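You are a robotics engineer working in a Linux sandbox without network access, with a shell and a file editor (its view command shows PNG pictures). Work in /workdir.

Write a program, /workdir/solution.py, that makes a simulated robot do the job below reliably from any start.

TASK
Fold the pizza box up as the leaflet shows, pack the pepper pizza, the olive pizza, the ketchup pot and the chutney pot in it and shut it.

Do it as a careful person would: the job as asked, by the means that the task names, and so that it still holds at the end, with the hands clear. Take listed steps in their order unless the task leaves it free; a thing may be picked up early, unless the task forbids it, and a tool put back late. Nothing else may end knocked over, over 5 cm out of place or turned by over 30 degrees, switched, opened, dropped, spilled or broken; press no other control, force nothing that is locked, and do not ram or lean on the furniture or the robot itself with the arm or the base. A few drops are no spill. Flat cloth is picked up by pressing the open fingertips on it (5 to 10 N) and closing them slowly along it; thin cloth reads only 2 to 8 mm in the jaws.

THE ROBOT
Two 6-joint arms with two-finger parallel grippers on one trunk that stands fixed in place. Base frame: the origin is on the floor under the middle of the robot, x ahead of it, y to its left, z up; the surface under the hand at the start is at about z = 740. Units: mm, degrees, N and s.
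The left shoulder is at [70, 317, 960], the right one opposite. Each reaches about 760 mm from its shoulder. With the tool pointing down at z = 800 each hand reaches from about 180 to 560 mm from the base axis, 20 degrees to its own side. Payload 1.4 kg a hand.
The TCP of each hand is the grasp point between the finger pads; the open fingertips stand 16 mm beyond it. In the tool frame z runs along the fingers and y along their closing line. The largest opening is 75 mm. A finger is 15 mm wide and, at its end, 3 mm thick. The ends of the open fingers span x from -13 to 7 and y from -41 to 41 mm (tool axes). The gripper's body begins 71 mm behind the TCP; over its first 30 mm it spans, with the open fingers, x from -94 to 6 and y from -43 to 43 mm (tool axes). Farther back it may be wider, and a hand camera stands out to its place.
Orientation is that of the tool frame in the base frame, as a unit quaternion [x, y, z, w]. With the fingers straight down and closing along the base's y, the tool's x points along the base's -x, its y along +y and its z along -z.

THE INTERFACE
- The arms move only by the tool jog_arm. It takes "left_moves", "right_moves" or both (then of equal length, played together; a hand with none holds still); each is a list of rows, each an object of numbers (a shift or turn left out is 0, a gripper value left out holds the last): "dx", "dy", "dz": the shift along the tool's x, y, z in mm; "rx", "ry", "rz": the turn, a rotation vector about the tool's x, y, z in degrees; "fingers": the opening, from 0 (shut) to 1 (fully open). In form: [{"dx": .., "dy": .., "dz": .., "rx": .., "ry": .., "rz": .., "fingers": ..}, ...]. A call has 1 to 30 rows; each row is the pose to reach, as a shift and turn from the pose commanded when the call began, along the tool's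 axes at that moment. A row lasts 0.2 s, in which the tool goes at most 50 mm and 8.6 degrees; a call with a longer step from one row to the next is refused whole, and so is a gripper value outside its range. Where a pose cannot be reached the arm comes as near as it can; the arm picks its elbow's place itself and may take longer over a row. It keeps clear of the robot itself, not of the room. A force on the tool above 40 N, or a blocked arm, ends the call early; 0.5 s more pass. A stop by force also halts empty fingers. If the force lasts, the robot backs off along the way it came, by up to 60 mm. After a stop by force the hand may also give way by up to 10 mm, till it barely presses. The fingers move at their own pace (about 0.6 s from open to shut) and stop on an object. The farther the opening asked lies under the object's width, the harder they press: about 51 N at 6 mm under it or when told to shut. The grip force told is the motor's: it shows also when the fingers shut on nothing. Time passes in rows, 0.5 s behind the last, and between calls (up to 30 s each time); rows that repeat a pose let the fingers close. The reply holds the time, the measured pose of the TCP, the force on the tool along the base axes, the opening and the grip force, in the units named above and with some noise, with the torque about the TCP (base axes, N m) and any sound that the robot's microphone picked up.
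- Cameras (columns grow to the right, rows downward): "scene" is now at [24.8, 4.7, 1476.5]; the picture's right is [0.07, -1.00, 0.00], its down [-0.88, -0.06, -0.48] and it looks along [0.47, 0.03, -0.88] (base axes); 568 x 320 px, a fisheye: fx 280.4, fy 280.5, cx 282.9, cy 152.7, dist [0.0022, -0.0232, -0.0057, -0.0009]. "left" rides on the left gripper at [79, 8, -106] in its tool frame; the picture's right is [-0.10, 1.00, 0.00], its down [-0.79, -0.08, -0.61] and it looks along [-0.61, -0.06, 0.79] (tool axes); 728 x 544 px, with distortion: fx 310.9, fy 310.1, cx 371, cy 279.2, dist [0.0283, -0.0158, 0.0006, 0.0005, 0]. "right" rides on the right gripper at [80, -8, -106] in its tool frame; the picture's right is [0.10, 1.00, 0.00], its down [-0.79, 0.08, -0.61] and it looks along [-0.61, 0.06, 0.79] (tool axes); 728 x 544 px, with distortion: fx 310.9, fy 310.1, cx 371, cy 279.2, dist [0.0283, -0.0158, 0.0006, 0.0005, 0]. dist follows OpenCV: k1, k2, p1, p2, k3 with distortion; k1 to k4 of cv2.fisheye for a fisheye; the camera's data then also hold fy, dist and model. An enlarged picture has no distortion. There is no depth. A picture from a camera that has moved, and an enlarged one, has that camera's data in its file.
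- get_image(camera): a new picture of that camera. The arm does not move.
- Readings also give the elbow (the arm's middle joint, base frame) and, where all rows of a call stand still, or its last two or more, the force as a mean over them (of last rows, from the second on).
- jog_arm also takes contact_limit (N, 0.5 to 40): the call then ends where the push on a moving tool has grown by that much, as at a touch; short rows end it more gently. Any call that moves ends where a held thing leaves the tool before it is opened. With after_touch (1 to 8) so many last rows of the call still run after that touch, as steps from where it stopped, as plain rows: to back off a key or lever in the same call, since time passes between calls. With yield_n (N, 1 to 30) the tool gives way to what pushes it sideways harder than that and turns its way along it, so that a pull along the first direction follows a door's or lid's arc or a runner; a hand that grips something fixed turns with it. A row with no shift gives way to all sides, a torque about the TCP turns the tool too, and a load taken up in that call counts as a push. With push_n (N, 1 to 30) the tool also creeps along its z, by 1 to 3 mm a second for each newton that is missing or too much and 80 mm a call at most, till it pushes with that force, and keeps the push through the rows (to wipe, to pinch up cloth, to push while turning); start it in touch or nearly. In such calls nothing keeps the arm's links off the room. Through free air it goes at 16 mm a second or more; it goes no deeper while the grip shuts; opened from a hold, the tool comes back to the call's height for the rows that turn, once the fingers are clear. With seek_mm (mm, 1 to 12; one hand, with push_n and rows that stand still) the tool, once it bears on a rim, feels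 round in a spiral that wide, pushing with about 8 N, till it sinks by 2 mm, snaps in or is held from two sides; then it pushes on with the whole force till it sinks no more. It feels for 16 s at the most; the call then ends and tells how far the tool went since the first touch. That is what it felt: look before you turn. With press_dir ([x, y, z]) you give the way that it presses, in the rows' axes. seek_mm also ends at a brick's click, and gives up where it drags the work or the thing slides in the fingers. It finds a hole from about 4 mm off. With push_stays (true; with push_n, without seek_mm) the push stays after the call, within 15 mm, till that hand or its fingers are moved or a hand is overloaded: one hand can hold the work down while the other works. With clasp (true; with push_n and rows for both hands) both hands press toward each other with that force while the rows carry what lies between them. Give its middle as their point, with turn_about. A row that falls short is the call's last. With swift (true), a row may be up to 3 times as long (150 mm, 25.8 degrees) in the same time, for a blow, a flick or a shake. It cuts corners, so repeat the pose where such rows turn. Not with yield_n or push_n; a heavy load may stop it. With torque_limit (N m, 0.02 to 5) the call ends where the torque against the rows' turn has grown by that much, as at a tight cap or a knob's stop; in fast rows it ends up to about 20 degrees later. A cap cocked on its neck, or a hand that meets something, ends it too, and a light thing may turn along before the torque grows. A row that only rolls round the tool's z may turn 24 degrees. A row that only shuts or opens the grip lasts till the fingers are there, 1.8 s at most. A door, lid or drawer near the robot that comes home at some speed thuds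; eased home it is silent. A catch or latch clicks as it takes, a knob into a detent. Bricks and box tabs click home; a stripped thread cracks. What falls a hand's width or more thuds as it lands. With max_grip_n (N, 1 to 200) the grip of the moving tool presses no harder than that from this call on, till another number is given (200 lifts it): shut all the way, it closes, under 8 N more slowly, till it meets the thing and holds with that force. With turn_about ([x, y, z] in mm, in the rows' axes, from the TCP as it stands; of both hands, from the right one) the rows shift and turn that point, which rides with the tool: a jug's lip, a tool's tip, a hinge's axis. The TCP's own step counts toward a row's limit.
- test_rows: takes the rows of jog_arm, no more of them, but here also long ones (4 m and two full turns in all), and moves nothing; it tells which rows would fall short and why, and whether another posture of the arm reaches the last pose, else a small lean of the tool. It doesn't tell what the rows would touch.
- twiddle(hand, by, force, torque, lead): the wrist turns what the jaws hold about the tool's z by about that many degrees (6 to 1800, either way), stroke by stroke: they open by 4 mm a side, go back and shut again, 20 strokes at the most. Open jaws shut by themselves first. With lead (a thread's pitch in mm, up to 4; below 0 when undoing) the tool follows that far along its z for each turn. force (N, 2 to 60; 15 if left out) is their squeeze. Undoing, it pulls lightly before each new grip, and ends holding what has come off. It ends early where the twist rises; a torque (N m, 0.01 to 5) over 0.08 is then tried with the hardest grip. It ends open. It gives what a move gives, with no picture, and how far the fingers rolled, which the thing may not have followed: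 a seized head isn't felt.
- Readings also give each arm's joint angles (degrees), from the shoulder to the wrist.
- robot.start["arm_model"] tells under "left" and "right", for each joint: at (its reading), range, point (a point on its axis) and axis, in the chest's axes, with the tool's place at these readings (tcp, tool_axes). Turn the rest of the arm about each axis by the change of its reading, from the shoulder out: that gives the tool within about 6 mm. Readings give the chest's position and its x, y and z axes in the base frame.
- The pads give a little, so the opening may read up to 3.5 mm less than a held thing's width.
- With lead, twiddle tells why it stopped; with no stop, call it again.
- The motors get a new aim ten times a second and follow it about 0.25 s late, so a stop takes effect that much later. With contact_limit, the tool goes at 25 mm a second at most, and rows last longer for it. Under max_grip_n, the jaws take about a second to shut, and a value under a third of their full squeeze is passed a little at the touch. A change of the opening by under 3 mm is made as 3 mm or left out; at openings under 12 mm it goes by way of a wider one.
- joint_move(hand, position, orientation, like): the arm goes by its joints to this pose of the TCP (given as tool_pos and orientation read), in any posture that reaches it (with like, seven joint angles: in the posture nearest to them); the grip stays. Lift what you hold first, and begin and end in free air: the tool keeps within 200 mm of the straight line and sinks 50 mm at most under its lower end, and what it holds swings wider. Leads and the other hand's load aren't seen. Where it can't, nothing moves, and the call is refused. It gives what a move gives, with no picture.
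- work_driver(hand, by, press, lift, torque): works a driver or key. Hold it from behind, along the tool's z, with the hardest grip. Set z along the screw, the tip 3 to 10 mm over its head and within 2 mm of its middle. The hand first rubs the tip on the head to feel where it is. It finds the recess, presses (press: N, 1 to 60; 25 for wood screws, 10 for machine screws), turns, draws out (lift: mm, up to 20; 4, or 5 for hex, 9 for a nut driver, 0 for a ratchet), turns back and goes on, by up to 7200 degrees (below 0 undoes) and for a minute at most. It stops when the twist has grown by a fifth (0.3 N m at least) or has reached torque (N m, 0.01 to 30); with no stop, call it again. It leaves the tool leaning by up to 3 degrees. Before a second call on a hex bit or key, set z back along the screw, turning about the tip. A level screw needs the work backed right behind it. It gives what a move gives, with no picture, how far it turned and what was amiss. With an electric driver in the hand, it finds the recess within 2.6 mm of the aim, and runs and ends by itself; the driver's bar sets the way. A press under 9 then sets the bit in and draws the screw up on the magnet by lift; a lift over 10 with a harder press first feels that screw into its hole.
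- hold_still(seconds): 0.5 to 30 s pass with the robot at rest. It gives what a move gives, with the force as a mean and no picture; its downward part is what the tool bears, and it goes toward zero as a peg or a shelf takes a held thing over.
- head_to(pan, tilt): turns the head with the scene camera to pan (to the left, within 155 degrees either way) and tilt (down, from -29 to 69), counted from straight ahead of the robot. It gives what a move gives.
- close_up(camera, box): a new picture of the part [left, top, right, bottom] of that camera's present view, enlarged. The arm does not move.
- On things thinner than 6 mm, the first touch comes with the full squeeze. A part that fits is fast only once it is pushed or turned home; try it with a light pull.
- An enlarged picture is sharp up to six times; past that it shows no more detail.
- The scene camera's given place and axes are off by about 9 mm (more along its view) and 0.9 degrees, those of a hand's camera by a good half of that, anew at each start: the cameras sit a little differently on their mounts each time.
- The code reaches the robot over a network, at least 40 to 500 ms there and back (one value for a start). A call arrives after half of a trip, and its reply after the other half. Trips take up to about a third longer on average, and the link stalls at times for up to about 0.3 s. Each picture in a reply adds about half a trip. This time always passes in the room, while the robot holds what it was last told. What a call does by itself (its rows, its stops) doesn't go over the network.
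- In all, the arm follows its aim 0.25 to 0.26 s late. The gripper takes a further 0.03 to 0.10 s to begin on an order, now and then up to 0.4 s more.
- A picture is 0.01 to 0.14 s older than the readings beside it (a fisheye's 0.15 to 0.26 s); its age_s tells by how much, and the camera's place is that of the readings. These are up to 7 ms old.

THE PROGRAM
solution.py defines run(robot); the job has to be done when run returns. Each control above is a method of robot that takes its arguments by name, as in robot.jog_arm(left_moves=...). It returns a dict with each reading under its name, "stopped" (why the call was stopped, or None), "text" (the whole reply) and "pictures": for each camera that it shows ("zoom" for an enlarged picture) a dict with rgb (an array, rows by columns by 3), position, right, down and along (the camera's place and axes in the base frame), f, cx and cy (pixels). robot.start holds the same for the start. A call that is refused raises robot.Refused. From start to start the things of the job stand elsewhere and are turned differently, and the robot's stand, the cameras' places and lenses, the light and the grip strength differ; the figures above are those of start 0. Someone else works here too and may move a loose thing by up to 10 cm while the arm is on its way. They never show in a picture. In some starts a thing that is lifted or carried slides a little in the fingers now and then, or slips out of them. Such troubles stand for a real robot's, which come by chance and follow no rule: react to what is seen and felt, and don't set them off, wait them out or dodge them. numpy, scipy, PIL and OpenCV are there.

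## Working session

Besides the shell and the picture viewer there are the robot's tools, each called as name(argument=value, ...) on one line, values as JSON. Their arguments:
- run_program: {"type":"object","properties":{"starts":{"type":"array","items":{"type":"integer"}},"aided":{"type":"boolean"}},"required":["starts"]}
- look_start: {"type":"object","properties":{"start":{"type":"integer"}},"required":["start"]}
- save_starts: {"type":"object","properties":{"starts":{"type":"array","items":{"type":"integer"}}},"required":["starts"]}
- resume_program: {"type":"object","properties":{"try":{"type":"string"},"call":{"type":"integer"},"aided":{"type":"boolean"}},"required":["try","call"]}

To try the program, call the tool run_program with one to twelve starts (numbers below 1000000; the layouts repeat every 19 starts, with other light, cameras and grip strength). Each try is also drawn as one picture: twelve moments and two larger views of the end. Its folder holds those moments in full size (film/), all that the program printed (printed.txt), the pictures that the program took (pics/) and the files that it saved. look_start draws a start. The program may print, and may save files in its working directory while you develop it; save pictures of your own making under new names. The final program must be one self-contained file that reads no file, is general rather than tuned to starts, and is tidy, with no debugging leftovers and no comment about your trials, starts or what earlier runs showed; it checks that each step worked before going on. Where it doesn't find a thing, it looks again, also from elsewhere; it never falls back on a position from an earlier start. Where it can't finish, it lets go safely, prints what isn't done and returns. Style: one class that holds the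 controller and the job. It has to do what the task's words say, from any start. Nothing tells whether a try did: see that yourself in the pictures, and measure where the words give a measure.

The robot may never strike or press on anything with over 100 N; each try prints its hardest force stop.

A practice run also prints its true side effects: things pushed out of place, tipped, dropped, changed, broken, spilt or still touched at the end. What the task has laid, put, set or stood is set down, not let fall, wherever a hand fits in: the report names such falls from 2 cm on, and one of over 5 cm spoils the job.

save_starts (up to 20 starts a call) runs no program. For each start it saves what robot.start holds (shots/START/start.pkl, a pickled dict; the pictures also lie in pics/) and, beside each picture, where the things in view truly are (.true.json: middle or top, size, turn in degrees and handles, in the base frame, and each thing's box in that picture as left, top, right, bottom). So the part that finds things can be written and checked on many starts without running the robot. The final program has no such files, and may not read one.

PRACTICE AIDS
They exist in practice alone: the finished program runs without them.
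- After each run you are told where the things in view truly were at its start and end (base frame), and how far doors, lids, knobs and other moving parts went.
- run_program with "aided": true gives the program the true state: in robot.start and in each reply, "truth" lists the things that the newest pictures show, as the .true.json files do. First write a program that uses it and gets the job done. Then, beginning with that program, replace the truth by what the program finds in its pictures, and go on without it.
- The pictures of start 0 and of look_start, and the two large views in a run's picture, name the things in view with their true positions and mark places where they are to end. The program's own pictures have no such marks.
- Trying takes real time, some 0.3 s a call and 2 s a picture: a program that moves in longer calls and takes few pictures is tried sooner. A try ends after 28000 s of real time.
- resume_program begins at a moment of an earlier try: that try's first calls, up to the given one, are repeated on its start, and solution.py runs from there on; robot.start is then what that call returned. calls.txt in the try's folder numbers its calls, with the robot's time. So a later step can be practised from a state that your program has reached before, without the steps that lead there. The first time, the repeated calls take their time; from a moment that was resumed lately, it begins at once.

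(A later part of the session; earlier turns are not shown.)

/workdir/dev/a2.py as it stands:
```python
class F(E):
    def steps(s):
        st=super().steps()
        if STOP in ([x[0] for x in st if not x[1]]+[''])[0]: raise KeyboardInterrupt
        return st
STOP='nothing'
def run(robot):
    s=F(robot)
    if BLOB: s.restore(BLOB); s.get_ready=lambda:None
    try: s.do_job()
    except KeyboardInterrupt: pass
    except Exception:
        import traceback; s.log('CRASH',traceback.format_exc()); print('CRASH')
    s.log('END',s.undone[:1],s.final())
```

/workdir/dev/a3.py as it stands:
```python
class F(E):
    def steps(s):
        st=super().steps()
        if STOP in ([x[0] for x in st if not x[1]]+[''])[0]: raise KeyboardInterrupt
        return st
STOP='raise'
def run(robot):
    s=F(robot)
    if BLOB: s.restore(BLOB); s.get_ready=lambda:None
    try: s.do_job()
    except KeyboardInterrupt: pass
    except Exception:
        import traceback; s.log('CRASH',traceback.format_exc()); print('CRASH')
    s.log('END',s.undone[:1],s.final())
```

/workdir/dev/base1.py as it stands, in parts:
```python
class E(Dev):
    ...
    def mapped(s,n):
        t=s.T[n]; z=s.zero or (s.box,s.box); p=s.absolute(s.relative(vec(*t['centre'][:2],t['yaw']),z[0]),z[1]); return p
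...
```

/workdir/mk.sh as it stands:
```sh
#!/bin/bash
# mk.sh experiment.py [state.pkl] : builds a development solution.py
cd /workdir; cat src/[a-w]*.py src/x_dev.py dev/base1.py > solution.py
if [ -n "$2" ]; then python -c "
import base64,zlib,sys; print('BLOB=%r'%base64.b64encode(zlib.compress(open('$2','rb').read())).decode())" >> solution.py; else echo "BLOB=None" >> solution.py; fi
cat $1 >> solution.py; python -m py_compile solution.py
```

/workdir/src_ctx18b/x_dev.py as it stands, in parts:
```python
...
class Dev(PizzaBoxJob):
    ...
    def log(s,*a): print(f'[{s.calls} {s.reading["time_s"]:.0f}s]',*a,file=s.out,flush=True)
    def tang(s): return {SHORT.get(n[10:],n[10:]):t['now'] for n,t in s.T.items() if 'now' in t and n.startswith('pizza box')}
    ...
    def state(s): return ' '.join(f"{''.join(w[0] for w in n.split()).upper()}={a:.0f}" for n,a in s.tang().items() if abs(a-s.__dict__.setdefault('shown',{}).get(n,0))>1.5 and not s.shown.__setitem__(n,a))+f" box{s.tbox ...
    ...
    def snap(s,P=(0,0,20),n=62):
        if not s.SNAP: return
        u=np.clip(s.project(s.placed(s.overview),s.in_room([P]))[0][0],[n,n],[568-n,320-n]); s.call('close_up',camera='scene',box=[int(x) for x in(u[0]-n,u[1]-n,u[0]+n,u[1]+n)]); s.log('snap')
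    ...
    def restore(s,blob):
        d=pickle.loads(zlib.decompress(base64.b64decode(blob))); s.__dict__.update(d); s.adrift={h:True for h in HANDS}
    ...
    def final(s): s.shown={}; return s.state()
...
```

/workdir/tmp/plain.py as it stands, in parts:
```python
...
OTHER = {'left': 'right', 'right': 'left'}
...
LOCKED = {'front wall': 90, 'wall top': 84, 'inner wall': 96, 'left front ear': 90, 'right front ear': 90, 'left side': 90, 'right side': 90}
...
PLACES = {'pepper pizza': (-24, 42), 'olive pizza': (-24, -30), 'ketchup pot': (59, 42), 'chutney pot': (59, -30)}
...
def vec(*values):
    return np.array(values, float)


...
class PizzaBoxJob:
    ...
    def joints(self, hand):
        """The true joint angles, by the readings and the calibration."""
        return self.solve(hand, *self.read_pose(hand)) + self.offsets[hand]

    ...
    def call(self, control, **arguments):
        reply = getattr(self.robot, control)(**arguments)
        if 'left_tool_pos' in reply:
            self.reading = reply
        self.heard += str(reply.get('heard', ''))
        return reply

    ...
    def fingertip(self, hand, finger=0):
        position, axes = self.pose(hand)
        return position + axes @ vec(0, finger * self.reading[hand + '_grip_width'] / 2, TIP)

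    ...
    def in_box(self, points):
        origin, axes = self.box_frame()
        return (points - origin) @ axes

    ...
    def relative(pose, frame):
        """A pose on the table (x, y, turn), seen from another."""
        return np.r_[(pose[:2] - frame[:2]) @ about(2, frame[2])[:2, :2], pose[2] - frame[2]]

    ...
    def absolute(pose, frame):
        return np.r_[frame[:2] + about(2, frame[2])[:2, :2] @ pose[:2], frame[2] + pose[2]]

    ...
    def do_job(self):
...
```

```bash
cd /workdir && for s in 101 102 105; do echo == $s; cat runs/097_start$s/printed.txt | cut -c1-120 | head -12; awk '{printf "%s:%s(%d) ", $1, substr($4,1,5), $2}' runs/097_start$s/calls.txt | tr ' ' '\n' | tail -n 260 | tr '\n' ' ' | sed 's/jog_a/j/g; s/close/CU/g; s/get_i/GET/g; s/joint/JM/g' | cut -c1-3500; echo; done
```

```text
== 101
shut the lid: the box is not as it was
shut the lid: the box is not as it was
shut the lid: the box is not as it was
put the tray back: the tray is not where it was
put the tray back: the tray is not where it was
put the tray back: the tray is not where it was
put the tray back: the tray is not where it was
Not done: put the tray back; shut the lid; press the lid home
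1044:j(1845) 1045:GET(1845) 1046:j(1846) 1047:j(1847) 1048:j(1849) 1049:j(1849) 1050:j(1854) 1051:j(1861) 1052:j(1863) 1053:j(1864) 1054:j(1865) 1055:j(1866) 1056:j(1866) 1057:j(1867) 1058:j(1870) 1059:j(1871) 1060:JM(1872) 1061:j(1874) 1062:j(1880) 1063:CU(1880) 1064:CU(1881) 1065:CU(1881) 1066:JM(1883) 1067:j(1887) 1068:GET(1887) 1069:j(1889) 1070:j(1889) 1071:j(1891) 1072:j(1895) 1073:j(1897) 1074:j(1899) 1075:j(1905) 1076:j(1908) 1077:j(1909) 1078:j(1911) 1079:j(1913) 1080:JM(1914) 1081:j(1916) 1082:j(1921) 1083:CU(1921) 1084:CU(1922) 1085:CU(1922) 1086:JM(1925) 1087:j(1930) 1088:GET(1930) 1089:j(1932) 1090:j(1933) 1091:j(1934) 1092:j(1935) 1093:j(1935) 1094:j(1936) 1095:j(1938) 1096:j(1938) 1097:j(1940) 1098:JM(1941) 1099:j(1944) 1100:GET(1944) 1101:j(1946) 1102:j(1948) 1103:j(1948) 1104:j(1949) 1105:j(1950) 1106:j(1951) 1107:j(1955) 1108:j(1957) 1109:j(1958) 1110:j(1961) 1111:j(1964) 1112:hold_(1970) 1113:j(1973) 1114:j(1975) 1115:j(1978) 1116:j(1980) 1117:j(1983) 1118:j(1985) 1119:j(1987) 1120:j(1988) 1121:j(1990) 1122:j(1992) 1123:j(1994) 1124:j(1996) 1125:j(1998) 1126:j(2000) 1127:hold_(2011) 1128:j(2015) 1129:j(2018) 1130:JM(2018) 1131:j(2024) 1132:j(2026) 1133:CU(2026) 1134:CU(2027) 1135:JM(2034) 1136:j(2041) 1137:j(2042) 1138:GET(2042) 1139:j(2043) 1140:j(2044) 1141:j(2046) 1142:j(2051) 1143:j(2053) 1144:j(2056) 1145:GET(2056) 1146:JM(2057) 1147:j(2060) 1148:j(2062) 1149:j(2063) 1150:j(2064) 1151:j(2065) 1152:j(2066) 1153:j(2066) 1154:j(2067) 1155:j(2071) 1156:j(2073) 1157:j(2074) 1158:j(2076) 1159:j(2078) 1160:j(2080) 1161:j(2082) 1162:j(2084) 1163:j(2086) 1164:j(2091) 1165:j(2094) 1166:CU(2095) 1167:CU(2095) 1168:j(2108) 1169:GET(2108) 1170:j(2109) 1171:j(2110) 1172:j(2111) 1173:j(2115) 1174:j(2118) 1175:j(2120) 1176:GET(2120) 1177:j(2123) 1178:j(2124) 1179:j(2126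) 1180:j(2132) 1181:CU(2132) 1182:CU(2134) 1183:CU(2137) 1184:j(2143) 1185:GET(2143) 1186:j(2144) 1187:j(2145) 1188:j(2146) 1189:j(2149) 1190:j(2153) 1191:j(2155) 1192:JM(2156) 1193:j(2161) 1194:CU(2161) 1195:CU(2163) 1196:JM(2164) 1197:j(2171) 1198:GET(2171) 1199:j(2172) 1200:j(2173) 1201:j(2174) 1202:j(2175) 1203:j(2179) 1204:j(2181) 1205:j(2184) 1206:GET(2184) 1207:j(2187) 1208:j(2188) 1209:j(2190) 1210:j(2195) 1211:CU(2195) 1212:CU(2197) 1213:CU(2201) 1214:j(2206) 1215:GET(2206) 1216:j(2208) 1217:j(2209) 1218:j(2210) 1219:j(2213) 1220:j(2217) 1221:j(2219) 1222:JM(2220) 1223:j(2225) 1224:CU(2225) 1225:CU(2227) 1226:JM(2228) 1227:j(2233) 1228:GET(2233) 1229:j(2234) 1230:j(2235) 1231:j(2236) 1232:j(2237) 1233:j(2237) 1234:j(2239) 1235:j(2242) 1236:j(2246) 1237:j(2248) 1238:JM(2249) 1239:j(2254) 1240:CU(2254) 1241:CU(2254) 1242:JM(2261) 1243:j(2267) 1244:j(2268) 1245:GET(2268) 1246:j(2270) 1247:j(2271) 1248:j(2271) 1249:j(2272) 1250:j(2273) 1251:j(2274) 1252:j(2275) 1253:j(2276) 1254:j(2280) 1255:j(2282) 1256:j(2285) 1257:GET(2285) 1258:j(2288) 1259:j(2289) 1260:j(2291) 1261:j(2296) 1262:CU(2296) 1263:CU(2298) 1264:CU(2302) 1265:j(2308) 1266:GET(2308) 1267:j(2310) 1268:JM(2310) 1269:j(2311) 1270:j(2313) 1271:j(2318) 1272:CU(2318) 1273:CU(2318) 1274:JM(2320) 1275:j(2323) 1276:GET(2323) 1277:j(2324) 1278:JM(2325) 1279:j(2326) 1280:j(2327) 1281:j(2330) 1282:CU(2330) 1283:CU(2331) 1284:JM(2332) 1285:j(2335) 1286:GET(2335) 1287:j(2336) 1288:JM(2337) 1289:j(2338) 1290:j(2340) 1291:j(2343) 1292:CU(2343) 1293:CU(2343) 1294:JM(2344) 1295:j(2350) 1296:GET(2350) 1297:j(2351) 1298:JM(2352) 1299:j(2353) 1300:j(2355) 1301:j(2360) 1302:CU(2360) 1303:CU(2360) 

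== 102
lock the front wall: the arm was stopped: stopped in row 1 (left hand): the force on the tool passed its limit at 41 N (
lock the front wall: the arm was stopped: stopped in row 3 (left hand): the force on the tool passed its limit at 49 N (
shut the lid: the box is not as it was
shut the lid: the box is not as it was
shut the lid: the box is not as it was
see the box: the arm was stopped: left hand out of reach, approached as far as the arm can: row 2 (row 2: joint 4 at its
shut the lid: the arm was stopped: stopped in row 3 (left hand): the arm was blocked (hand on something outside); the co
Not done: shut the lid; press the lid home
1174:j(2255) 1175:GET(2255) 1176:j(2257) 1177:j(2259) 1178:j(2261) 1179:j(2266) 1180:CU(2266) 1181:CU(2269) 1182:j(2282) 1183:j(2283) 1184:GET(2284) 1185:j(2286) 1186:j(2287) 1187:j(2289) 1188:j(2294) 1189:j(2297) 1190:j(2300) 1191:GET(2300) 1192:j(2303) 1193:j(2304) 1194:j(2306) 1195:j(2312) 1196:CU(2312) 1197:CU(2315) 1198:CU(2319) 1199:j(2332) 1200:GET(2332) 1201:j(2334) 1202:j(2335) 1203:j(2336) 1204:j(2339) 1205:j(2341) 1206:j(2344) 1207:GET(2344) 1208:j(2347) 1209:j(2349) 1210:j(2350) 1211:j(2351) 1212:j(2352) 1213:j(2354) 1214:j(2355) 1215:j(2356) 1216:j(2357) 1217:JM(2358) 1218:j(2359) 1219:j(2360) 1220:JM(2361) 1221:j(2365) 1222:CU(2365) 1223:CU(2368) 1224:j(2378) 1225:GET(2379) 1226:j(2383) 1227:CU(2388) 1228:j(2395) 1229:GET(2395) 1230:j(2396) 1231:j(2397) 1232:j(2399) 1233:j(2401) 1234:j(2406) 1235:j(2408) 1236:JM(2409) 1237:j(2414) 1238:CU(2414) 1239:CU(2417) 1240:CU(2420) 1241:JM(2430) 1242:j(2436) 1243:GET(2437) 1244:j(2439) 1245:j(2440) 1246:j(2444) 1247:j(2448) 1248:j(2449) 1249:j(2450) 1250:j(2451) 1251:j(2452) 1252:j(2453) 1253:j(2453) 1254:j(2456) 1255:JM(2456) 1256:j(2462) 1257:CU(2462) 1258:CU(2465) 1259:CU(2468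) 1260:JM(2469) 1261:j(2476) 1262:j(2478) 1263:GET(2478) 1264:j(2480) 1265:j(2481) 1266:j(2482) 1267:j(2483) 1268:j(2484) 1269:j(2485) 1270:j(2487) 1271:j(2491) 1272:j(2493) 1273:j(2496) 1274:GET(2496) 1275:JM(2497) 1276:j(2501) 1277:j(2503) 1278:j(2504) 1279:j(2505) 1280:j(2506) 1281:j(2507) 1282:j(2508) 1283:j(2511) 1284:j(2513) 1285:j(2515) 1286:j(2516) 1287:j(2520) 1288:j(2521) 1289:j(2523) 1290:j(2526) 1291:j(2527) 1292:j(2534) 1293:j(2538) 1294:CU(2538) 1295:CU(2541) 1296:CU(2545) 1297:j(2549) 1298:GET(2549) 1299:j(2550) 1300:j(2551) 1301:j(2552) 1302:j(2553) 1303:j(2554) 1304:j(2556) 1305:j(2558) 1306:j(2562) 1307:j(2564) 1308:JM(2565) 1309:j(2568) 1310:CU(2568) 1311:CU(2571) 1312:CU(2574) 1313:JM(2584) 1314:j(2589) 1315:GET(2589) 1316:j(2592) 1317:j(2593) 1318:j(2597) 1319:j(2601) 1320:j(2602) 1321:j(2603) 1322:j(2604) 1323:j(2604) 1324:j(2605) 1325:j(2607) 1326:JM(2608) 1327:j(2614) 1328:CU(2614) 1329:CU(2617) 1330:JM(2618) 1331:j(2624) 1332:j(2626) 1333:GET(2626) 1334:j(2629) 1335:j(2630) 1336:j(2632) 1337:j(2636) 1338:j(2638) 1339:j(2641) 1340:GET(2641) 1341:JM(2644) 1342:j(2648) 1343:j(2649) 1344:j(2650) 1345:j(2651) 1346:j(2652) 1347:j(2653) 1348:j(2654) 1349:j(2655) 1350:j(2656) 1351:j(2657) 1352:j(2658) 1353:j(2659) 1354:j(2660) 1355:j(2661) 1356:j(2665) 1357:j(2667) 1358:j(2669) 1359:j(2670) 1360:j(2674) 1361:j(2675) 1362:j(2677) 1363:j(2680) 1364:j(2681) 1365:j(2688) 1366:j(2692) 1367:CU(2692) 1368:CU(2695) 1369:CU(2700) 1370:j(2707) 1371:j(2708) 1372:GET(2708) 1373:j(2712) 1374:j(2713) 1375:j(2714) 1376:j(2714) 1377:j(2715) 1378:j(2717) 1379:j(2722) 1380:j(2725) 1381:j(2727) 1382:GET(2727) 1383:JM(2729) 1384:j(2733) 1385:j(2734) 1386:j(2735) 1387:j(2736) 1388:j(2737) 1389:j(2738) 1390:j(2739) 1391:j(2742) 1392:j(2744) 1393:j(2746) 1394:j(2747) 1395:j(2751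) 1396:j(2753) 1397:j(2753) 1398:j(2755) 1399:j(2757) 1400:j(2758) 1401:JM(2759) 1402:j(2760) 1403:j(2762) 1404:j(2768) 1405:j(2769) 1406:j(2776) 1407:CU(2776) 1408:CU(2779) 1409:JM(2786) 1410:j(2793) 1411:j(2795) 1412:GET(2795) 1413:j(2802) 1414:j(2805) 1415:CU(2809) 1416:j(2812) 1417:GET(2812) 1418:j(2814) 1419:j(2815) 1420:j(2816) 1421:j(2817) 1422:j(2820) 1423:j(2824) 1424:j(2826) 1425:JM(2827) 1426:j(2830) 1427:CU(2830) 1428:CU(2833) 1429:JM(2839) 1430:j(2843) 1431:GET(2843) 1432:j(2847) 1433:CU(2851) 

== 105
shut the lid: the lid has not come down freely
shut the lid: the lid has not come down freely
shut the lid: the box is not as it was
Traceback (most recent call last):
  File "solution.py", line 2523, in run
    PizzaBoxJob(robot).do_job()
    ~~~~~~~~~~~~~~~~~~~~~~~~~^^
  File "solution.py", line 2515, in do_job
1231:j(2220) 1232:j(2222) 1233:j(2224) 1234:j(2226) 1235:j(2228) 1236:hold_(2239) 1237:j(2243) 1238:j(2246) 1239:JM(2246) 1240:j(2252) 1241:j(2255) 1242:CU(2255) 1243:CU(2257) 1244:JM(2267) 1245:j(2273) 1246:j(2275) 1247:GET(2275) 1248:j(2277) 1249:j(2278) 1250:j(2279) 1251:j(2280) 1252:j(2281) 1253:j(2286) 1254:j(2289) 1255:j(2291) 1256:GET(2291) 1257:JM(2293) 1258:j(2295) 1259:j(2297) 1260:j(2298) 1261:j(2298) 1262:j(2299) 1263:j(2300) 1264:j(2301) 1265:j(2301) 1266:j(2302) 1267:j(2303) 1268:j(2304) 1269:j(2305) 1270:j(2308) 1271:j(2311) 1272:j(2312) 1273:j(2314) 1274:j(2316) 1275:j(2317) 1276:j(2320) 1277:j(2322) 1278:j(2324) 1279:j(2330) 1280:j(2333) 1281:CU(2333) 1282:CU(2335) 1283:JM(2341) 1284:j(2348) 1285:GET(2348) 1286:j(2354) 1287:CU(2357) 1288:j(2362) 1289:GET(2362) 1290:j(2363) 1291:j(2364) 1292:j(2366) 1293:j(2368) 1294:j(2372) 1295:j(2374) 1296:JM(2375) 1297:j(2379) 1298:CU(2379) 1299:CU(2381) 1300:j(2390) 1301:GET(2390) 1302:j(2395) 1303:CU(2398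) 1304:JM(2407) 1305:j(2413) 1306:GET(2413) 1307:j(2415) 1308:j(2416) 1309:j(2420) 1310:j(2424) 1311:j(2424) 1312:j(2425) 1313:j(2427) 1314:JM(2428) 1315:j(2433) 1316:CU(2433) 1317:CU(2435) 1318:JM(2440) 1319:j(2445) 1320:GET(2445) 1321:j(2450) 1322:CU(2453) 1323:j(2460) 1324:j(2462) 1325:GET(2462) 1326:j(2465) 1327:j(2466) 1328:j(2467) 1329:j(2467) 1330:j(2468) 1331:j(2469) 1332:j(2470) 1333:j(2471) 1334:j(2475) 1335:j(2478) 1336:j(2479) 1337:GET(2479) 1338:j(2482) 1339:j(2484) 1340:j(2485) 1341:j(2492) 1342:j(2493) 1343:CU(2493) 1344:CU(2495) 1345:j(2506) 1346:GET(2506) 1347:j(2511) 1348:CU(2515) 1349:j(2520) 1350:GET(2520) 1351:j(2521) 1352:j(2522) 1353:j(2523) 1354:j(2526) 1355:j(2531) 1356:j(2533) 1357:JM(2534) 1358:j(2538) 1359:CU(2538) 1360:CU(2540) 1361:CU(2546) 1362:JM(2560) 1363:j(2566) 1364:GET(2566) 1365:j(2569) 1366:j(2569) 1367:j(2573) 1368:j(2577) 1369:j(2578) 1370:j(2579) 1371:j(2579) 1372:j(2581) 1373:JM(2582) 1374:j(2588) 1375:CU(2588) 1376:CU(2590) 1377:CU(2596) 1378:JM(2597) 1379:j(2604) 1380:j(2605) 1381:GET(2605) 1382:j(2607) 1383:j(2608) 1384:j(2609) 1385:j(2610) 1386:j(2611) 1387:j(2611) 1388:j(2612) 1389:j(2614) 1390:j(2618) 1391:j(2621) 1392:j(2622) 1393:GET(2622) 1394:j(2624) 1395:j(2625) 1396:j(2627) 1397:j(2633) 1398:CU(2634) 1399:CU(2636) 1400:j(2653) 1401:j(2655) 1402:GET(2655) 1403:j(2658) 1404:j(2659) 1405:j(2660) 1406:j(2661) 1407:j(2662) 1408:j(2663) 1409:j(2663) 1410:j(2664) 1411:j(2670) 1412:j(2673) 1413:j(2675) 1414:GET(2675) 1415:j(2681) 1416:j(2682) 1417:j(2683) 1418:j(2683) 1419:j(2684) 1420:j(2685) 1421:j(2686) 1422:j(2687) 1423:j(2687) 1424:j(2688) 1425:j(2689) 1426:j(2691) 1427:j(2691) 1428:j(2694) 1429:j(2696) 1430:j(2698) 1431:j(2699) 1432:j(2702) 1433:j(2703) 1434:j(2706) 1435:j(2708) 1436:j(2710) 1437:j(2716) 1438:j(2720) 1439:CU(2720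) 1440:CU(2723) 1441:JM(2730) 1442:j(2734) 1443:GET(2734) 1444:j(2737) 1445:CU(2741) 1446:j(2748) 1447:j(2749) 1448:GET(2749) 1449:j(2752) 1450:j(2753) 1451:j(2754) 1452:j(2756) 1453:j(2761) 1454:CU(2761) 1455:CU(2763) 1456:j(2776) 1457:j(2777) 1458:GET(2777) 1459:j(2784) 1460:j(2785) 1461:CU(2789) 1462:CU(2790) 1463:j(2797) 1464:GET(2797) 1465:j(2798) 1466:j(2799) 1467:j(2801) 1468:j(2801) 1469:j(2802) 1470:j(2803) 1471:j(2804) 1472:j(2808) 1473:j(2812) 1474:j(2813) 1475:j(2814) 1476:j(2817) 1477:j(2818) 1478:JM(2819) 1479:j(2821) 1480:j(2827) 1481:CU(2828) 1482:CU(2830) 1483:JM(2836) 1484:j(2842) 1485:GET(2842) 1486:j(2849) 1487:CU(2853) 1488:CU(2853) 1489:j(2856) 1490:GET(2856) 
```

```bash
cd /workdir && cp solution.py final_latest.py && sed "s/^STOP='nothing'/STOP='fold'/" dev/a2.py > dev/a3.py && ./mk.sh dev/a3.py && awk '{printf "%s:%s(%d) ", $1, substr($4,1,5), $2}' runs/097_start102/calls.txt | tr ' ' '\n' | sed -n 1100,1176p | tr '\n' ' ' | sed 's/jog_a/j/g; s/close/CU/g; s/get_i/GET/g; s/joint/JM/g'
```

```text
1100:j(2091) 1101:j(2093) 1102:j(2095) 1103:j(2096) 1104:j(2097) 1105:j(2097) 1106:j(2098) 1107:j(2100) 1108:j(2103) 1109:j(2105) 1110:j(2107) 1111:j(2109) 1112:j(2111) 1113:hold_(2122) 1114:j(2126) 1115:j(2129) 1116:JM(2130) 1117:j(2135) 1118:j(2138) 1119:CU(2138) 1120:CU(2139) 1121:JM(2146) 1122:j(2153) 1123:j(2154) 1124:GET(2155) 1125:j(2156) 1126:j(2157) 1127:j(2158) 1128:j(2160) 1129:j(2165) 1130:j(2168) 1131:j(2170) 1132:GET(2170) 1133:JM(2173) 1134:j(2176) 1135:j(2178) 1136:j(2178) 1137:j(2179) 1138:j(2180) 1139:j(2181) 1140:j(2182) 1141:j(2183) 1142:j(2184) 1143:j(2185) 1144:j(2186) 1145:j(2187) 1146:j(2188) 1147:j(2189) 1148:j(2192) 1149:j(2195) 1150:j(2196) 1151:j(2198) 1152:j(2201) 1153:j(2202) 1154:j(2204) 1155:j(2207) 1156:j(2209) 1157:j(2214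) 1158:j(2217) 1159:CU(2217) 1160:CU(2220) 1161:j(2234) 1162:j(2235) 1163:GET(2235) 1164:j(2238) 1165:j(2239) 1166:j(2240) 1167:j(2241) 1168:j(2242) 1169:j(2243) 1170:j(2244) 1171:j(2245) 1172:j(2249) 1173:j(2252) 1174:j(2255) 1175:GET(2255) 1176:j(2257) 
```

run_program(starts=[101,102,105], aided=true)

```text
start 101: the program ran to its end; ended at 82 s after 39 calls; force stops 0; side effects: none; picture: runs/098_start101/film.png
truly, at the start (base frame, mm): pizza box middle [341.0, -292.0, 741.0], turned 178.0 degrees; pepper pizza middle [463.0, 51.0, 755.0], turned 167.0 degrees; pizza box inside top [341.0, -294.0, 743.0], turned 178.0 degrees; olive pizza middle [480.0, 136.0, 755.0], turned 171.0 degrees; ketchup pot middle [538.0, 235.0, 760.0], turned 169.0 degrees; chutney pot middle [463.0, 249.0, 760.0], turned 169.0 degrees; pizza box front wall middle [344.0, -171.0, 741.0], turned to -0.0 degrees (shut 90.0, open 0.0); pizza box wall top middle [345.0, -142.0, 741.0], turned to -0.0 degrees (shut 90.0, open 0.0); pizza box inner wall middle [346.0, -114.0, 741.0], turned to 0.0 degrees (shut 90.0, open 0.0); pizza box left front ear middle [471.0, -173.0, 741.0], turned to -0.0 degrees (shut 90.0, open 0.0); pizza box right front ear middle [218.0, -166.0, 741.0], turned to -0.0 degrees (shut 90.0, open 0.0); pizza box left side middle [467.0, -296.0, 741.0], turned to 0.0 degrees (shut 90.0, open 0.0); pizza box right side middle [214.0, -289.0, 741.0], turned to 0.0 degrees (shut 90.0, open 0.0); blue t-shirt middle [463.0, 499.0, 772.0], its own corners (two of the hem, then the upper outer ends) [[384.0, 495.0, 741.0], [456.0, 503.0, 741.0], [512.0, 401.0, 741.0], [408.0, 576.0, 741.0]], the middle of its top edge [547.0,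 477.0, 745.0], 20% lying open; pizza box back wall middle [337.0, -414.0, 741.0], turned to -0.0 degrees (shut 90.0, open 0.0); pizza box left back ear middle [464.0, -417.0, 741.0], turned to 0.0 degrees (shut 90.0, open 0.0)
truly, at the end (base frame, mm): pizza box middle [341.0, -292.0, 741.0], turned 178.0 degrees; pepper pizza middle [463.0, 51.0, 755.0], turned 167.0 degrees; pizza box inside top [341.0, -294.0, 743.0], turned 178.0 degrees; olive pizza middle [480.0, 136.0, 755.0], turned 171.0 degrees; ketchup pot middle [538.0, 235.0, 760.0], turned 169.0 degrees; chutney pot middle [463.0, 249.0, 760.0], turned 169.0 degrees; pizza box right lid wing middle [217.0, -531.0, 741.0], turned to 0.0 degrees (shut 90.0, open 0.0); pizza box right back ear middle [211.0, -410.0, 741.0], turned to 0.0 degrees (shut 90.0, open 0.0); pizza box lid middle [334.0, -530.0, 741.0], turned to 0.0 degrees (shut 90.0, open 0.0); pizza box back wall middle [337.0, -414.0, 741.0], turned to -0.0 degrees (shut 90.0, open 0.0); pizza box lid flap middle [331.0, -642.0, 741.0], turned to 0.0 degrees (shut 90.0, open 0.0); pizza box right side middle [214.0, -289.0, 741.0], turned to 0.0 degrees (shut 90.0, open 0.0); blue t-shirt middle [463.0, 499.0, 772.0], its own corners (two of the hem, then the upper outer ends) [[384.0, 495.0, 741.0], [456.0, 503.0, 741.0], [512.0, 401.0, 741.0], [408.0, 576.0, 741.0]], the middle of its top edge [547.0, 477.0, 745.0], 20% lying open; pizza box left lid wing middle [451.0, -537.0, 741.0], turned to 0.0 degrees (shut 90.0, open 0.0)
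truly, parts that move: pizza box front wall turns from 90 (shut) to 0 (open) degrees: -0 at the start, -0 to -0 on the way, -0 at the end; pizza box wall top turns from 90 (shut) to 0 (open) degrees: -0 at the start, -0 to -0 on the way, -0 at the end; pizza box inner wall turns from 90 (shut) to 0 (open) degrees: 0 at the start, 0 to 0 on the way, 0 at the end; pizza box left front ear turns from 90 (shut) to 0 (open) degrees: -0 at the start, -0 to -0 on the way, -0 at the end; pizza box right front ear turns from 90 (shut) to 0 (open) degrees: -0 at the start, -0 to -0 on the way, -0 at the end; pizza box left side turns from 90 (shut) to 0 (open) degrees: 0 at the start, 0 to 0 on the way, 0 at the end; pizza box right side turns from 90 (shut) to 0 (open) degrees: 0 at the start, 0 to 0 on the way, 0 at the end; pizza box back wall turns from 90 (shut) to 0 (open) degrees: -0 at the start, -0 to -0 on the way, -0 at the end

start 102: the program ran to its end; ended at 89 s after 42 calls; force stops 0; side effects: none; picture: runs/098_start102/film.png
truly, at the start (base frame, mm): pizza box middle [432.0, -180.0, 741.0], turned 141.0 degrees; pepper pizza middle [371.0, 109.0, 755.0], turned 155.0 degrees; pizza box inside top [431.0, -182.0, 743.0], turned 141.0 degrees; olive pizza middle [405.0, 188.0, 755.0], turned 159.0 degrees; ketchup pot middle [482.0, 273.0, 760.0], turned 157.0 degrees; chutney pot middle [412.0, 303.0, 760.0], turned 157.0 degrees; pizza box right side middle [333.0, -101.0, 741.0], turned to 0.0 degrees (shut 90.0, open 0.0); pizza box right back ear middle [258.0, -196.0, 741.0], turned to 0.0 degrees (shut 90.0, open 0.0); pizza box right front ear middle [410.0, -5.0, 741.0], turned to 0.0 degrees (shut 90.0, open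 0.0); pizza box back wall middle [356.0, -275.0, 741.0], turned to -0.0 degrees (shut 90.0, open 0.0); pizza box front wall middle [508.0, -85.0, 741.0], turned to -0.0 degrees (shut 90.0, open 0.0); pizza box right lid wing middle [190.0, -296.0, 741.0], turned to 0.0 degrees (shut 90.0, open 0.0); pizza box wall top middle [526.0, -63.0, 741.0], turned to -0.0 degrees (shut 90.0, open 0.0); pizza box inner wall middle [544.0, -41.0, 741.0], turned to -0.0 degrees (shut 90.0, open 0.0); blue t-shirt middle [513.0, 550.0, 772.0], its own corners (two of the hem, then the upper outer ends) [[434.0, 545.0, 741.0], [506.0, 554.0, 741.0], [562.0, 451.0, 741.0], [458.0, 626.0, 741.0]], the middle of its top edge [597.0, 527.0, 745.0], 20% lying open; serving tray middle [412.0, 205.0, 747.0], turned 157.0 degrees
truly, at the end (base frame, mm): pizza box middle [432.0, -180.0, 741.0], turned 141.0 degrees; pepper pizza middle [371.0, 109.0, 755.0], turned 155.0 degrees; pizza box inside top [431.0, -182.0, 743.0], turned 141.0 degrees; olive pizza middle [405.0, 188.0, 755.0], turned 159.0 degrees; ketchup pot middle [482.0, 273.0, 760.0], turned 157.0 degrees; chutney pot middle [412.0, 303.0, 760.0], turned 157.0 degrees; pizza box lid flap middle [213.0, -453.0, 741.0], turned to 0.0 degrees (shut 90.0, open 0.0); pizza box lid middle [283.0, -366.0, 741.0], turned to -0.0 degrees (shut 90.0, open 0.0); pizza box right lid wing middle [190.0, -296.0, 741.0], turned to 0.0 degrees (shut 90.0, open 0.0); pizza box left lid wing middle [372.0, -442.0, 741.0], turned to 0.0 degrees (shut 90.0, open 0.0); pizza box back wall middle [356.0, -275.0, 741.0], turned to -0.0 degrees (shut 90.0, open 0.0); pizza box right back ear middle [258.0, -196.0, 741.0], turned to 0.0 degrees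 (shut 90.0, open 0.0)
truly, parts that move: pizza box right side turns from 90 (shut) to 0 (open) degrees: 0 at the start, 0 to 0 on the way, 0 at the end; pizza box right back ear turns from 90 (shut) to 0 (open) degrees: 0 at the start, 0 to 0 on the way, 0 at the end; pizza box right front ear turns from 90 (shut) to 0 (open) degrees: 0 at the start, 0 to 0 on the way, 0 at the end; pizza box back wall turns from 90 (shut) to 0 (open) degrees: -0 at the start, -0 to -0 on the way, -0 at the end; pizza box front wall turns from 90 (shut) to 0 (open) degrees: -0 at the start, -0 to -0 on the way, -0 at the end; pizza box right lid wing turns from 90 (shut) to 0 (open) degrees: 0 at the start, 0 to 0 on the way, 0 at the end; pizza box wall top turns from 90 (shut) to 0 (open) degrees: -0 at the start, -0 to -0 on the way, -0 at the end; pizza box inner wall turns from 90 (shut) to 0 (open) degrees: -0 at the start, -0 to -0 on the way, -0 at the end

start 105: the program ran to its end; ended at 93 s after 42 calls; force stops 0; side effects: none; picture: runs/098_start105/film.png
truly, at the start (base frame, mm): pizza box middle [283.0, -199.0, 741.0], turned 177.0 degrees; pepper pizza middle [404.0, 98.0, 755.0], turned 107.0 degrees; pizza box inside top [283.0, -201.0, 743.0], turned 177.0 degrees; olive pizza middle [485.0, 126.0, 755.0], turned 111.0 degrees; ketchup pot middle [599.0, 125.0, 760.0], turned 109.0 degrees; chutney pot middle [575.0, 197.0, 760.0], turned 109.0 degrees; pizza box front wall middle [290.0, -78.0, 741.0], turned to -0.0 degrees (shut 90.0, open 0.0); pizza box wall top middle [292.0, -50.0, 741.0], turned to -0.0 degrees (shut 90.0, open 0.0); pizza box inner wall middle [293.0, -22.0, 741.0], turned to 0.0 degrees (shut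 90.0, open 0.0); pizza box left front ear middle [416.0, -85.0, 741.0], turned to -0.0 degrees (shut 90.0, open 0.0); pizza box left side middle [409.0, -207.0, 741.0], turned to 0.0 degrees (shut 90.0, open 0.0); pizza box right front ear middle [164.0, -70.0, 741.0], turned to -0.0 degrees (shut 90.0, open 0.0); blue t-shirt middle [413.0, 549.0, 772.0], its own corners (two of the hem, then the upper outer ends) [[334.0, 545.0, 741.0], [406.0, 553.0, 741.0], [462.0, 451.0, 741.0], [358.0, 626.0, 741.0]], the middle of its top edge [497.0, 527.0, 745.0], 20% lying open; pizza box back wall middle [276.0, -321.0, 741.0], turned to -0.0 degrees (shut 90.0, open 0.0); pizza box left back ear middle [402.0, -328.0, 741.0], turned to 0.0 degrees (shut 90.0, open 0.0); pizza box lid middle [269.0, -437.0, 741.0], turned to 0.0 degrees (shut 90.0, open 0.0)
truly, at the end (base frame, mm): pizza box middle [283.0, -199.0, 741.0], turned 177.0 degrees; pepper pizza middle [404.0, 98.0, 755.0], turned 107.0 degrees; pizza box inside top [283.0, -201.0, 743.0], turned 177.0 degrees; olive pizza middle [485.0, 126.0, 755.0], turned 111.0 degrees; ketchup pot middle [599.0, 125.0, 760.0], turned 109.0 degrees; chutney pot middle [575.0, 197.0, 760.0], turned 109.0 degrees; pizza box right lid wing middle [152.0, -434.0, 741.0], turned to 0.0 degrees (shut 90.0, open 0.0); pizza box lid flap middle [262.0, -549.0, 741.0], turned to 0.0 degrees (shut 90.0, open 0.0); pizza box lid middle [269.0, -437.0, 741.0], turned to 0.0 degrees (shut 90.0, open 0.0); pizza box back wall middle [276.0, -321.0, 741.0], turned to -0.0 degrees (shut 90.0, open 0.0); blue t-shirt middle [413.0, 549.0, 772.0], its own corners (two of the hem, then the upper outer ends) [[334.0, 545.0, 741.0], [406.0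, 553.0, 741.0], [462.0, 451.0, 741.0], [358.0, 626.0, 741.0]], the middle of its top edge [497.0, 527.0, 745.0], 20% lying open; pizza box left lid wing middle [385.0, -448.0, 741.0], turned to 0.0 degrees (shut 90.0, open 0.0); pizza box right side middle [156.0, -192.0, 741.0], turned to -0.0 degrees (shut 90.0, open 0.0); pizza box left back ear middle [402.0, -328.0, 741.0], turned to 0.0 degrees (shut 90.0, open 0.0)
truly, parts that move: pizza box front wall turns from 90 (shut) to 0 (open) degrees: -0 at the start, -0 to -0 on the way, -0 at the end; pizza box wall top turns from 90 (shut) to 0 (open) degrees: -0 at the start, -0 to -0 on the way, -0 at the end; pizza box inner wall turns from 90 (shut) to 0 (open) degrees: 0 at the start, 0 to 0 on the way, 0 at the end; pizza box left front ear turns from 90 (shut) to 0 (open) degrees: -0 at the start, -0 to -0 on the way, -0 at the end; pizza box left side turns from 90 (shut) to 0 (open) degrees: 0 at the start, 0 to 0 on the way, 0 at the end; pizza box right front ear turns from 90 (shut) to 0 (open) degrees: -0 at the start, -0 to -0 on the way, -0 at the end; pizza box back wall turns from 90 (shut) to 0 (open) degrees: -0 at the start, -0 to -0 on the way, -0 at the end; pizza box left back ear turns from 90 (shut) to 0 (open) degrees: 0 at the start, 0 to 0 on the way, 0 at the end
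```

```bash
cd /workdir && ls runs/098_start10*/state* && cat > dev/c1.py <<'EOF'
class F(E):
    SHOTS=True
    def adopt(s):
        for b in ([0,0,284,160],[284,0,568,160],[0,160,284,319],[284,160,568,319],[142,80,426,240]): s.call('close_up',camera='scene',box=b)
        p=s.mapped('pizza box'); s.box=p; s.locked=True; s.home=None
        s.angles.update({'left back ear':88,'right back ear':88,'left wing':97,'right wing':97,'flap':58,'back wall':45,'lid':35},**LOCKED)
        s.angles.update({n:a for n,a in s.tang().items() if n not in LOCKED})
        s.doubts={n:(0 if n in LOCKED else 8) for n in s.angles}
        for n in PLACES: s.things[n]=s.absolute(vec(*PLACES[n],0),s.box)
        if 'serving tray' in s.T: s.things['tray']=s.mapped('serving tray')
        s.undone=['adopt']; s.log('ADOPT',s.final(),{n:s.relative(s.mapped(n),s.box) for n in PLACES if n in s.T})
    def st(s,tag,h,finger=0):
        super().st(tag,h,finger)
        if s.SHOTS and tag.startswith('shut_lid'):
            s.log('other',s.in_box(s.fingertip(h,-finger)),'post',s.in_box(s.fingertip(OTHER[h])),'q',s.joints(h)); s.snap((0,-30,60),50); s.call('get_image',camera=h); s.log('   now',s.state())
    def shut(s):
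        try: super().shut()
        finally: s.n=getattr(s,'n',0)+1
    def steps(s):
        st=super().steps()
        if getattr(s,'n',0)>=MAXN: raise KeyboardInterrupt
        return st
MAXN=1
def run(robot):
    s=F(robot); s.restore(BLOB); s.get_ready=s.adopt
    try: s.do_job()
    except KeyboardInterrupt: pass
    except Exception:
        import traceback; s.log('CRASH',traceback.format_exc()); print('CRASH')
    s.log('END',s.undone[:1],s.final())
EOF
./mk.sh dev/c1.py runs/098_start101/state_*_find*.pkl
```

```text
runs/098_start101/state_39_find_the_blank.pkl
runs/098_start102/state_42_find_the_blank.pkl
runs/098_start105/state_42_find_the_blank.pkl
```

resume_program(try="097_start101", call=1132, aided=true)

```text
start 101: the program ran to its end; ended at 2108 s after 68 calls; force stops 0; side effects: none; picture: runs/099_start101/film.png
truly, at the start (base frame, mm): pizza box middle [341.0, -292.0, 741.0], turned 178.0 degrees; pepper pizza middle [463.0, 51.0, 755.0], turned 167.0 degrees; pizza box inside top [341.0, -294.0, 743.0], turned 178.0 degrees; olive pizza middle [480.0, 136.0, 755.0], turned 171.0 degrees; ketchup pot middle [538.0, 235.0, 760.0], turned 169.0 degrees; chutney pot middle [463.0, 249.0, 760.0], turned 169.0 degrees; pizza box front wall middle [344.0, -171.0, 741.0], turned to -0.0 degrees (shut 90.0, open 0.0); pizza box wall top middle [345.0, -142.0, 741.0], turned to -0.0 degrees (shut 90.0, open 0.0); pizza box inner wall middle [346.0, -114.0, 741.0], turned to 0.0 degrees (shut 90.0, open 0.0); pizza box left front ear middle [471.0, -173.0, 741.0], turned to -0.0 degrees (shut 90.0, open 0.0); pizza box right front ear middle [218.0, -166.0, 741.0], turned to -0.0 degrees (shut 90.0, open 0.0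); pizza box left side middle [467.0, -296.0, 741.0], turned to 0.0 degrees (shut 90.0, open 0.0); pizza box right side middle [214.0, -289.0, 741.0], turned to 0.0 degrees (shut 90.0, open 0.0); blue t-shirt middle [463.0, 499.0, 772.0], its own corners (two of the hem, then the upper outer ends) [[384.0, 495.0, 741.0], [456.0, 503.0, 741.0], [512.0, 401.0, 741.0], [408.0, 576.0, 741.0]], the middle of its top edge [547.0, 477.0, 745.0], 20% lying open; pizza box back wall middle [337.0, -414.0, 741.0], turned to -0.0 degrees (shut 90.0, open 0.0); pizza box left back ear middle [464.0, -417.0, 741.0], turned to 0.0 degrees (shut 90.0, open 0.0)
truly, at the end (base frame, mm): pizza box middle [404.0, -115.0, 741.0], turned 177.0 degrees; pepper pizza middle [425.0, -158.0, 754.0], turned 177.0 degrees; pizza box inside top [404.0, -116.0, 743.0], turned 177.0 degrees; olive pizza middle [433.0, -86.0, 754.0], turned 178.0 degrees; ketchup pot middle [340.0, -148.0, 759.0], turned 107.0 degrees; chutney pot middle [348.0, -81.0, 759.0], turned 138.0 degrees; blue t-shirt middle [463.0, 499.0, 772.0], its own corners (two of the hem, then the upper outer ends) [[384.0, 495.0, 741.0], [456.0, 503.0, 741.0], [512.0, 401.0, 741.0], [408.0, 576.0, 741.0]], the middle of its top edge [547.0, 477.0, 745.0], 20% lying open; pizza box right lid wing middle [305.0, -191.0, 867.0], turned to 93.8 degrees (shut 90.0, open 0.0); pizza box lid middle [399.0, -215.0, 869.0], turned to 54.3 degrees (shut 90.0, open 0.0)
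truly, parts that move: pizza box front wall turns from 90 (shut) to 0 (open) degrees: -0 at the start, -0 to 90.8 on the way, 89.5 at the end; pizza box wall top turns from 90 (shut) to 0 (open) degrees: -0 at the start, -0.5 to 98.4 on the way, 80.4 at the end; pizza box inner wall turns from 90 (shut) to 0 (open) degrees: 0 at the start, -0.9 to 108.9 on the way, 98.6 at the end; pizza box left front ear turns from 90 (shut) to 0 (open) degrees: -0 at the start, -69.6 to 134.1 on the way, 89.6 at the end; pizza box right front ear turns from 90 (shut) to 0 (open) degrees: -0 at the start, -59.3 to 144.3 on the way, 89.6 at the end; pizza box left side turns from 90 (shut) to 0 (open) degrees: 0 at the start, 0 to 158.1 on the way, 89.1 at the end; pizza box right side turns from 90 (shut) to 0 (open) degrees: 0 at the start, 0 to 154.8 on the way, 89.4 at the end; pizza box back wall turns from 90 (shut) to 0 (open) degrees: -0 at the start, -1.5 to 90.5 on the way, 60.7 at the end
```

```bash
cd /workdir && tmp/g 099_start101 0 100 . 260
```

```text
44 ADOPT RBE=86 L=32 RW=94 F=56 box[402 -128 175] {'pepper pizza': ([-23.8, 42.1, 0 ]), 'olive pizza': ([-27.5, -29.5, 1 ]), 'ketchup pot': ([62.1, 35.6, -70 ]), 'chutney pot': ([57.8, -30.1, -39 ])}
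45 fit 5 scene 11.0 [2.9 0.2 1.1 -0 ] {'BW': 16, 'L': -2, 'F': 0, 'RBE': -1, 'RW': 4, 'LBE': 0, 'LW': -3} {} 47
45 MISS 5 scene 30 [3.8 -0.2 1.7 -0.1] {'BW': 16, 'L': 11, 'F': 0, 'RBE': 0, 'RW': 0, 'LBE': 8, 'LW': -1} {'L': (32, 43)} 51
45 fit 5 scene 11.0 [3.1 -0.5 1.3 -0.1] {'BW': 13, 'L': 3, 'F': 0, 'RBE': -1, 'RW': 5, 'LBE': -2, 'LW': -3} {} 46
46 MISS 6 scene 100 [5 1.1 2.4 -0 ] {'BW': 17, 'L': 11, 'F': 0, 'RBE': 0, 'RW': 1, 'LBE': -1, 'LW': 1} {'L': (32, 43)} 55
46 fit 6 scene 11.0 [5.1 -0.6 1.9 -0 ] {'BW': 17, 'L': 7, 'F': 0, 'RBE': 1, 'RW': 1, 'LBE': -1, 'LW': 0} {} 54
46 fit 6 scene 30 [2.3 -1.4 -0.4 -0 ] {'BW': 43, 'L': 3, 'F': -2, 'RBE': -1, 'RW': -2, 'LBE': 8, 'LW': 16} {} 81
46 fit 6 scene 11.0 [2.3 -1.5 -0.4 -0 ] {'BW': 43, 'L': 3, 'F': -3, 'RBE': -1, 'RW': -2, 'LBE': 8, 'LW': 2} {} 81
46 LOOKED adopt RBE=86 L=32 RW=94 F=56 box[402 -128 175] SEEN FW90 WT84 IW96 BW43 L35 F53 RS90 RFE90 RBE85 RW92 LS90 LFE90 LBE8
46 plan shut the lid l{'x': 0, 'lean': -30, 'flip': 1, 'back': -46} r{'spot': [0.0, 107.0, 0.0], 'lean': 0, 'flip': 1} box [399.6 -124.1 176.1]
50 fit 7 left 11.0 [5.7 5.1 1 2.5] {'BW': -1, 'L': -1} {} 61
50 fit 7 left 35 [5.8 7.2 1 3.2] {'BW': -1, 'L': -1} {} 60
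57 UNSETTLED left [0.8 -2.3 -5.6] q [59 59.8 37.1 31.1 94.3 67.4] lack [0 0 -0.6 -0.3 -0.1 -0 ] trim [0 -0.1 -0.1 0.3 0.4 0.5] F [8 -14.7 0.2]
58 shut_lid:21 l [1.6 215.3 192 ] F [-7 13.1 0.1] w 74.5 g 0.3 WT=80 LS=89 RS=89 BW=41 LBE=86 LW=98 F=58 box[402 -128 175]
58 other [2.3 162.7 139.2] post [266.7 413.7 265.8] q [59 59 48.6 20.6 94.4 67.6]
60 now box[402 -128 175]
61 shut_lid:22 l [-0.4 10.1 188.6] F [-6.1 5.9 -0.6] w 74.5 g 0.2 FW=90 IW=99 LFE=90 RFE=90 L=48 F=44 box[402 -128 176]
61 other [1.4 -50.4 145.2] post [266.7 413.6 265.8] q [44.6 24.3 101.4 9.7 88.1 54.1]
63 now box[402 -128 176]
64 shut_lid:23 l [1 -38.4 145.5] F [-2.4 3.1 0.8] w 74.5 g 0.6 L=56 box[402 -128 176]
64 other [3.1 -99.5 102.8] post [266.7 413.6 265.8] q [39.4 22.7 114 -0.3 84.6 50.2]
66 now box[402 -128 176]
67 shut_lid:24 l [-2.2 -41.4 113.3] F [4.6 -7.2 0 ] w 74.9 g 0.1 L=67 box[402 -128 176]
67 other [-1.7 -116.2 110.5] post [266.7 413.6 265.8] q [48.3 35.3 86 35.3 110 42.5]
69 now box[402 -128 176]
70 fit 8 left 11.0 [-0.1 4.7 -0.8 -1.3] {'L': 2, 'F': 2} {} 67
76 touch_down:4 r [-1.1 107.6 1 ] F [1.2 -0.4 3.3] w 0.0 g 13.6 BW=90 LBE=90 RBE=90 box[402 -128 176]
77 touch_down:4 r [-0.4 106.6 0.1] F [-0.9 0.7 9.3] w 0.0 g 13.5 box[402 -128 176]
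78 press:6 r [-0.7 108.3 -1.4] F [-2.2 0.7 21.6] w 0.0 g 12.9 box[402 -128 176]
79 shut_lid:35 l [-3.8 -1.8 95.8] F [5.1 -7.5 0.9] w 74.9 g 1.0 BW=86 L=82 F=58 box[402 -130 176]
79 other [-4.2 -76.3 88 ] post [-0.6 108.2 -1.5] q [51.1 39.8 84 30 108.7 44.8]
81 now box[402 -130 176]
82 shut_lid:36 l [-5 4 91.7] F [5.6 -15.3 1.3] w 74.9 g 2.6 L=85 box[402 -131 176]
82 other [-5.2 -70.3 82.4] post [-0.7 108.2 -1.5] q [51.3 40.6 84.2 28.3 108.5 45.4]
84 now box[402 -131 176]
85 shut_lid:37 l [-9 2.1 79.6] F [-5 0.4 3.1] w 74.9 g 2.6 L=89 F=35 box[402 -131 176]
85 other [-8.9 -71.9 67.9] post [-0.8 108.1 -1.4] q [50.7 40.5 88.4 22.1 107.9 45.4]
87 now box[402 -131 176]
88 shut_lid:38 l [-17.3 1.5 83 ] F [-3.4 -1.5 6.7] w 74.9 g 2.2 F=16 box[402 -131 176]
88 other [-17.7 -70.7 63.2] post [-0.8 108.1 -1.4] q [48.9 38 95.7 11.2 104.6 45.4]
90 now F=21 box[402 -131 176]
91 shut_lid:39 l [-11.3 -2.6 81.3] F [-1.7 3.8 2.4] w 74.2 g 0.0 BW=90 L=87 F=27 box[404 -117 177]
91 other [-11.4 -74.4 62.5] post [-0.8 108 -1.4] q [48.7 37.7 95.4 13.7 103.5 45.5]
93 now box[404 -117 177]
94 shut_lid:40 l [-2.2 -9.8 71.7] F [3.7 -7 1.7] w 74.5 g 0.0 BW=88 L=85 F=38 box[404 -116 177]
94 other [-2.1 -83.7 81 ] post [-0.7 108.1 -1.4] q [53.7 49.5 69.3 45.5 117.3 44.7]
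96 now box[404 -116 177]
97 shut_lid:41 l [4 -22.7 56.6] F [3.5 -2.1 14.7] w 74.2 g 0.0 BW=90 L=88 F=12 box[404 -116 177]
97 other [4.2 -95.8 69.4] post [-1 108.2 -1.6] q [53.7 50.2 71.2 45.8 118.3 44.7]
99 now box[404 -116 177]
100 shut_lid:42 l [-1.1 -19.3 119.3] F [-0.9 0.7 -2.2] w 74.5 g 0.1 BW=85 L=71 F=34 box[404 -116 177]
100 other [-0.7 -92.8 131.5] post [-0.6 108.1 -1.5] q [53.7 47.2 62.2 56.7 118.6 44.5]
```

```bash
cd /workdir && cat tmp/pv.py; ls runs/099_start101/pics | grep png | tr '\n' ' '; tmp/g 099_start101 100 120 . 220
```

```text
import sys
from PIL import Image
P='/workdir/runs/'+sys.argv[1]+'/pics/'; H=int(sys.argv[2]); per=int(sys.argv[3])
import glob
ims=[Image.open(glob.glob(P+x+'_*.png')[0]).convert('RGB') for x in sys.argv[4:]]
ims=[i.resize((int(i.width*H/i.height),H)) for i in ims]
rows=[ims[k:k+per] for k in range(0,len(ims),per)]
o=Image.new('RGB',(max(sum(i.width for i in r) for r in rows),H*len(rows)))
for k,r in enumerate(rows):
    x=0
    for i in r: o.paste(i,(x,H*k)); x+=i.width
o.save('/workdir/tmp/t.png')
1199_zoom.png 1200_zoom.png 1201_zoom.png 1202_zoom.png 1203_zoom.png 1204_zoom.png 1205_zoom.png 1210_left.png 1219_zoom.png 1220_left.png 1222_zoom.png 1223_left.png 1225_zoom.png 1226_left.png 1228_zoom.png 1229_left.png 1230_left.png 1240_zoom.png 1241_left.png 1243_zoom.png 1244_left.png 1246_zoom.png 1247_left.png 1249_zoom.png 1250_left.png 1252_zoom.png 1253_left.png 1255_zoom.png 1256_left.png 1258_zoom.png 1259_left.png 1261_zoom.png 1262_left.png 1266_zoom.png 1267_zoom.png 100 shut_lid:42 l [-1.1 -19.3 119.3] F [-0.9 0.7 -2.2] w 74.5 g 0.1 BW=85 L=71 F=34 box[404 -116 177]
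100 other [-0.7 -92.8 131.5] post [-0.6 108.1 -1.5] q [53.7 47.2 62.2 56.7 118.6 44.5]
102 now box[404 -116 177]
106 MISS 9 scene 11.0 [1.8 -1.3 -0.2 0.1] {'BW': -11, 'L': 3, 'F': -1} {'BW': (61, 50)} 79
107 tray seen scene 0.38 [6 -4]
107 LOOKED shut the lid FW=90 WT=80 IW=99 LFE=90 RFE=90 LS=89 RS=89 BW=61 LBE=87 RBE=88 L=54 LW=98 RW=94 F=35 box[404 -115 177] SEEN FW90 WT84 IW96 BW50 L58 F34 RS90 RFE90 RBE85 RW92 LS90 LFE90 LBE8
107 END ['shut the lid'] FW=90 WT=80 IW=99 LFE=90 RFE=90 LS=89 RS=89 BW=61 LBE=87 RBE=88 L=54 LW=98 RW=94 F=35 box[404 -115 177]
```

```bash
cd /workdir && python tmp/pv.py 099_start101 330 4 1219 1222 1228 1240 1220 1223 1229 1241
```

```text
(no output)
```

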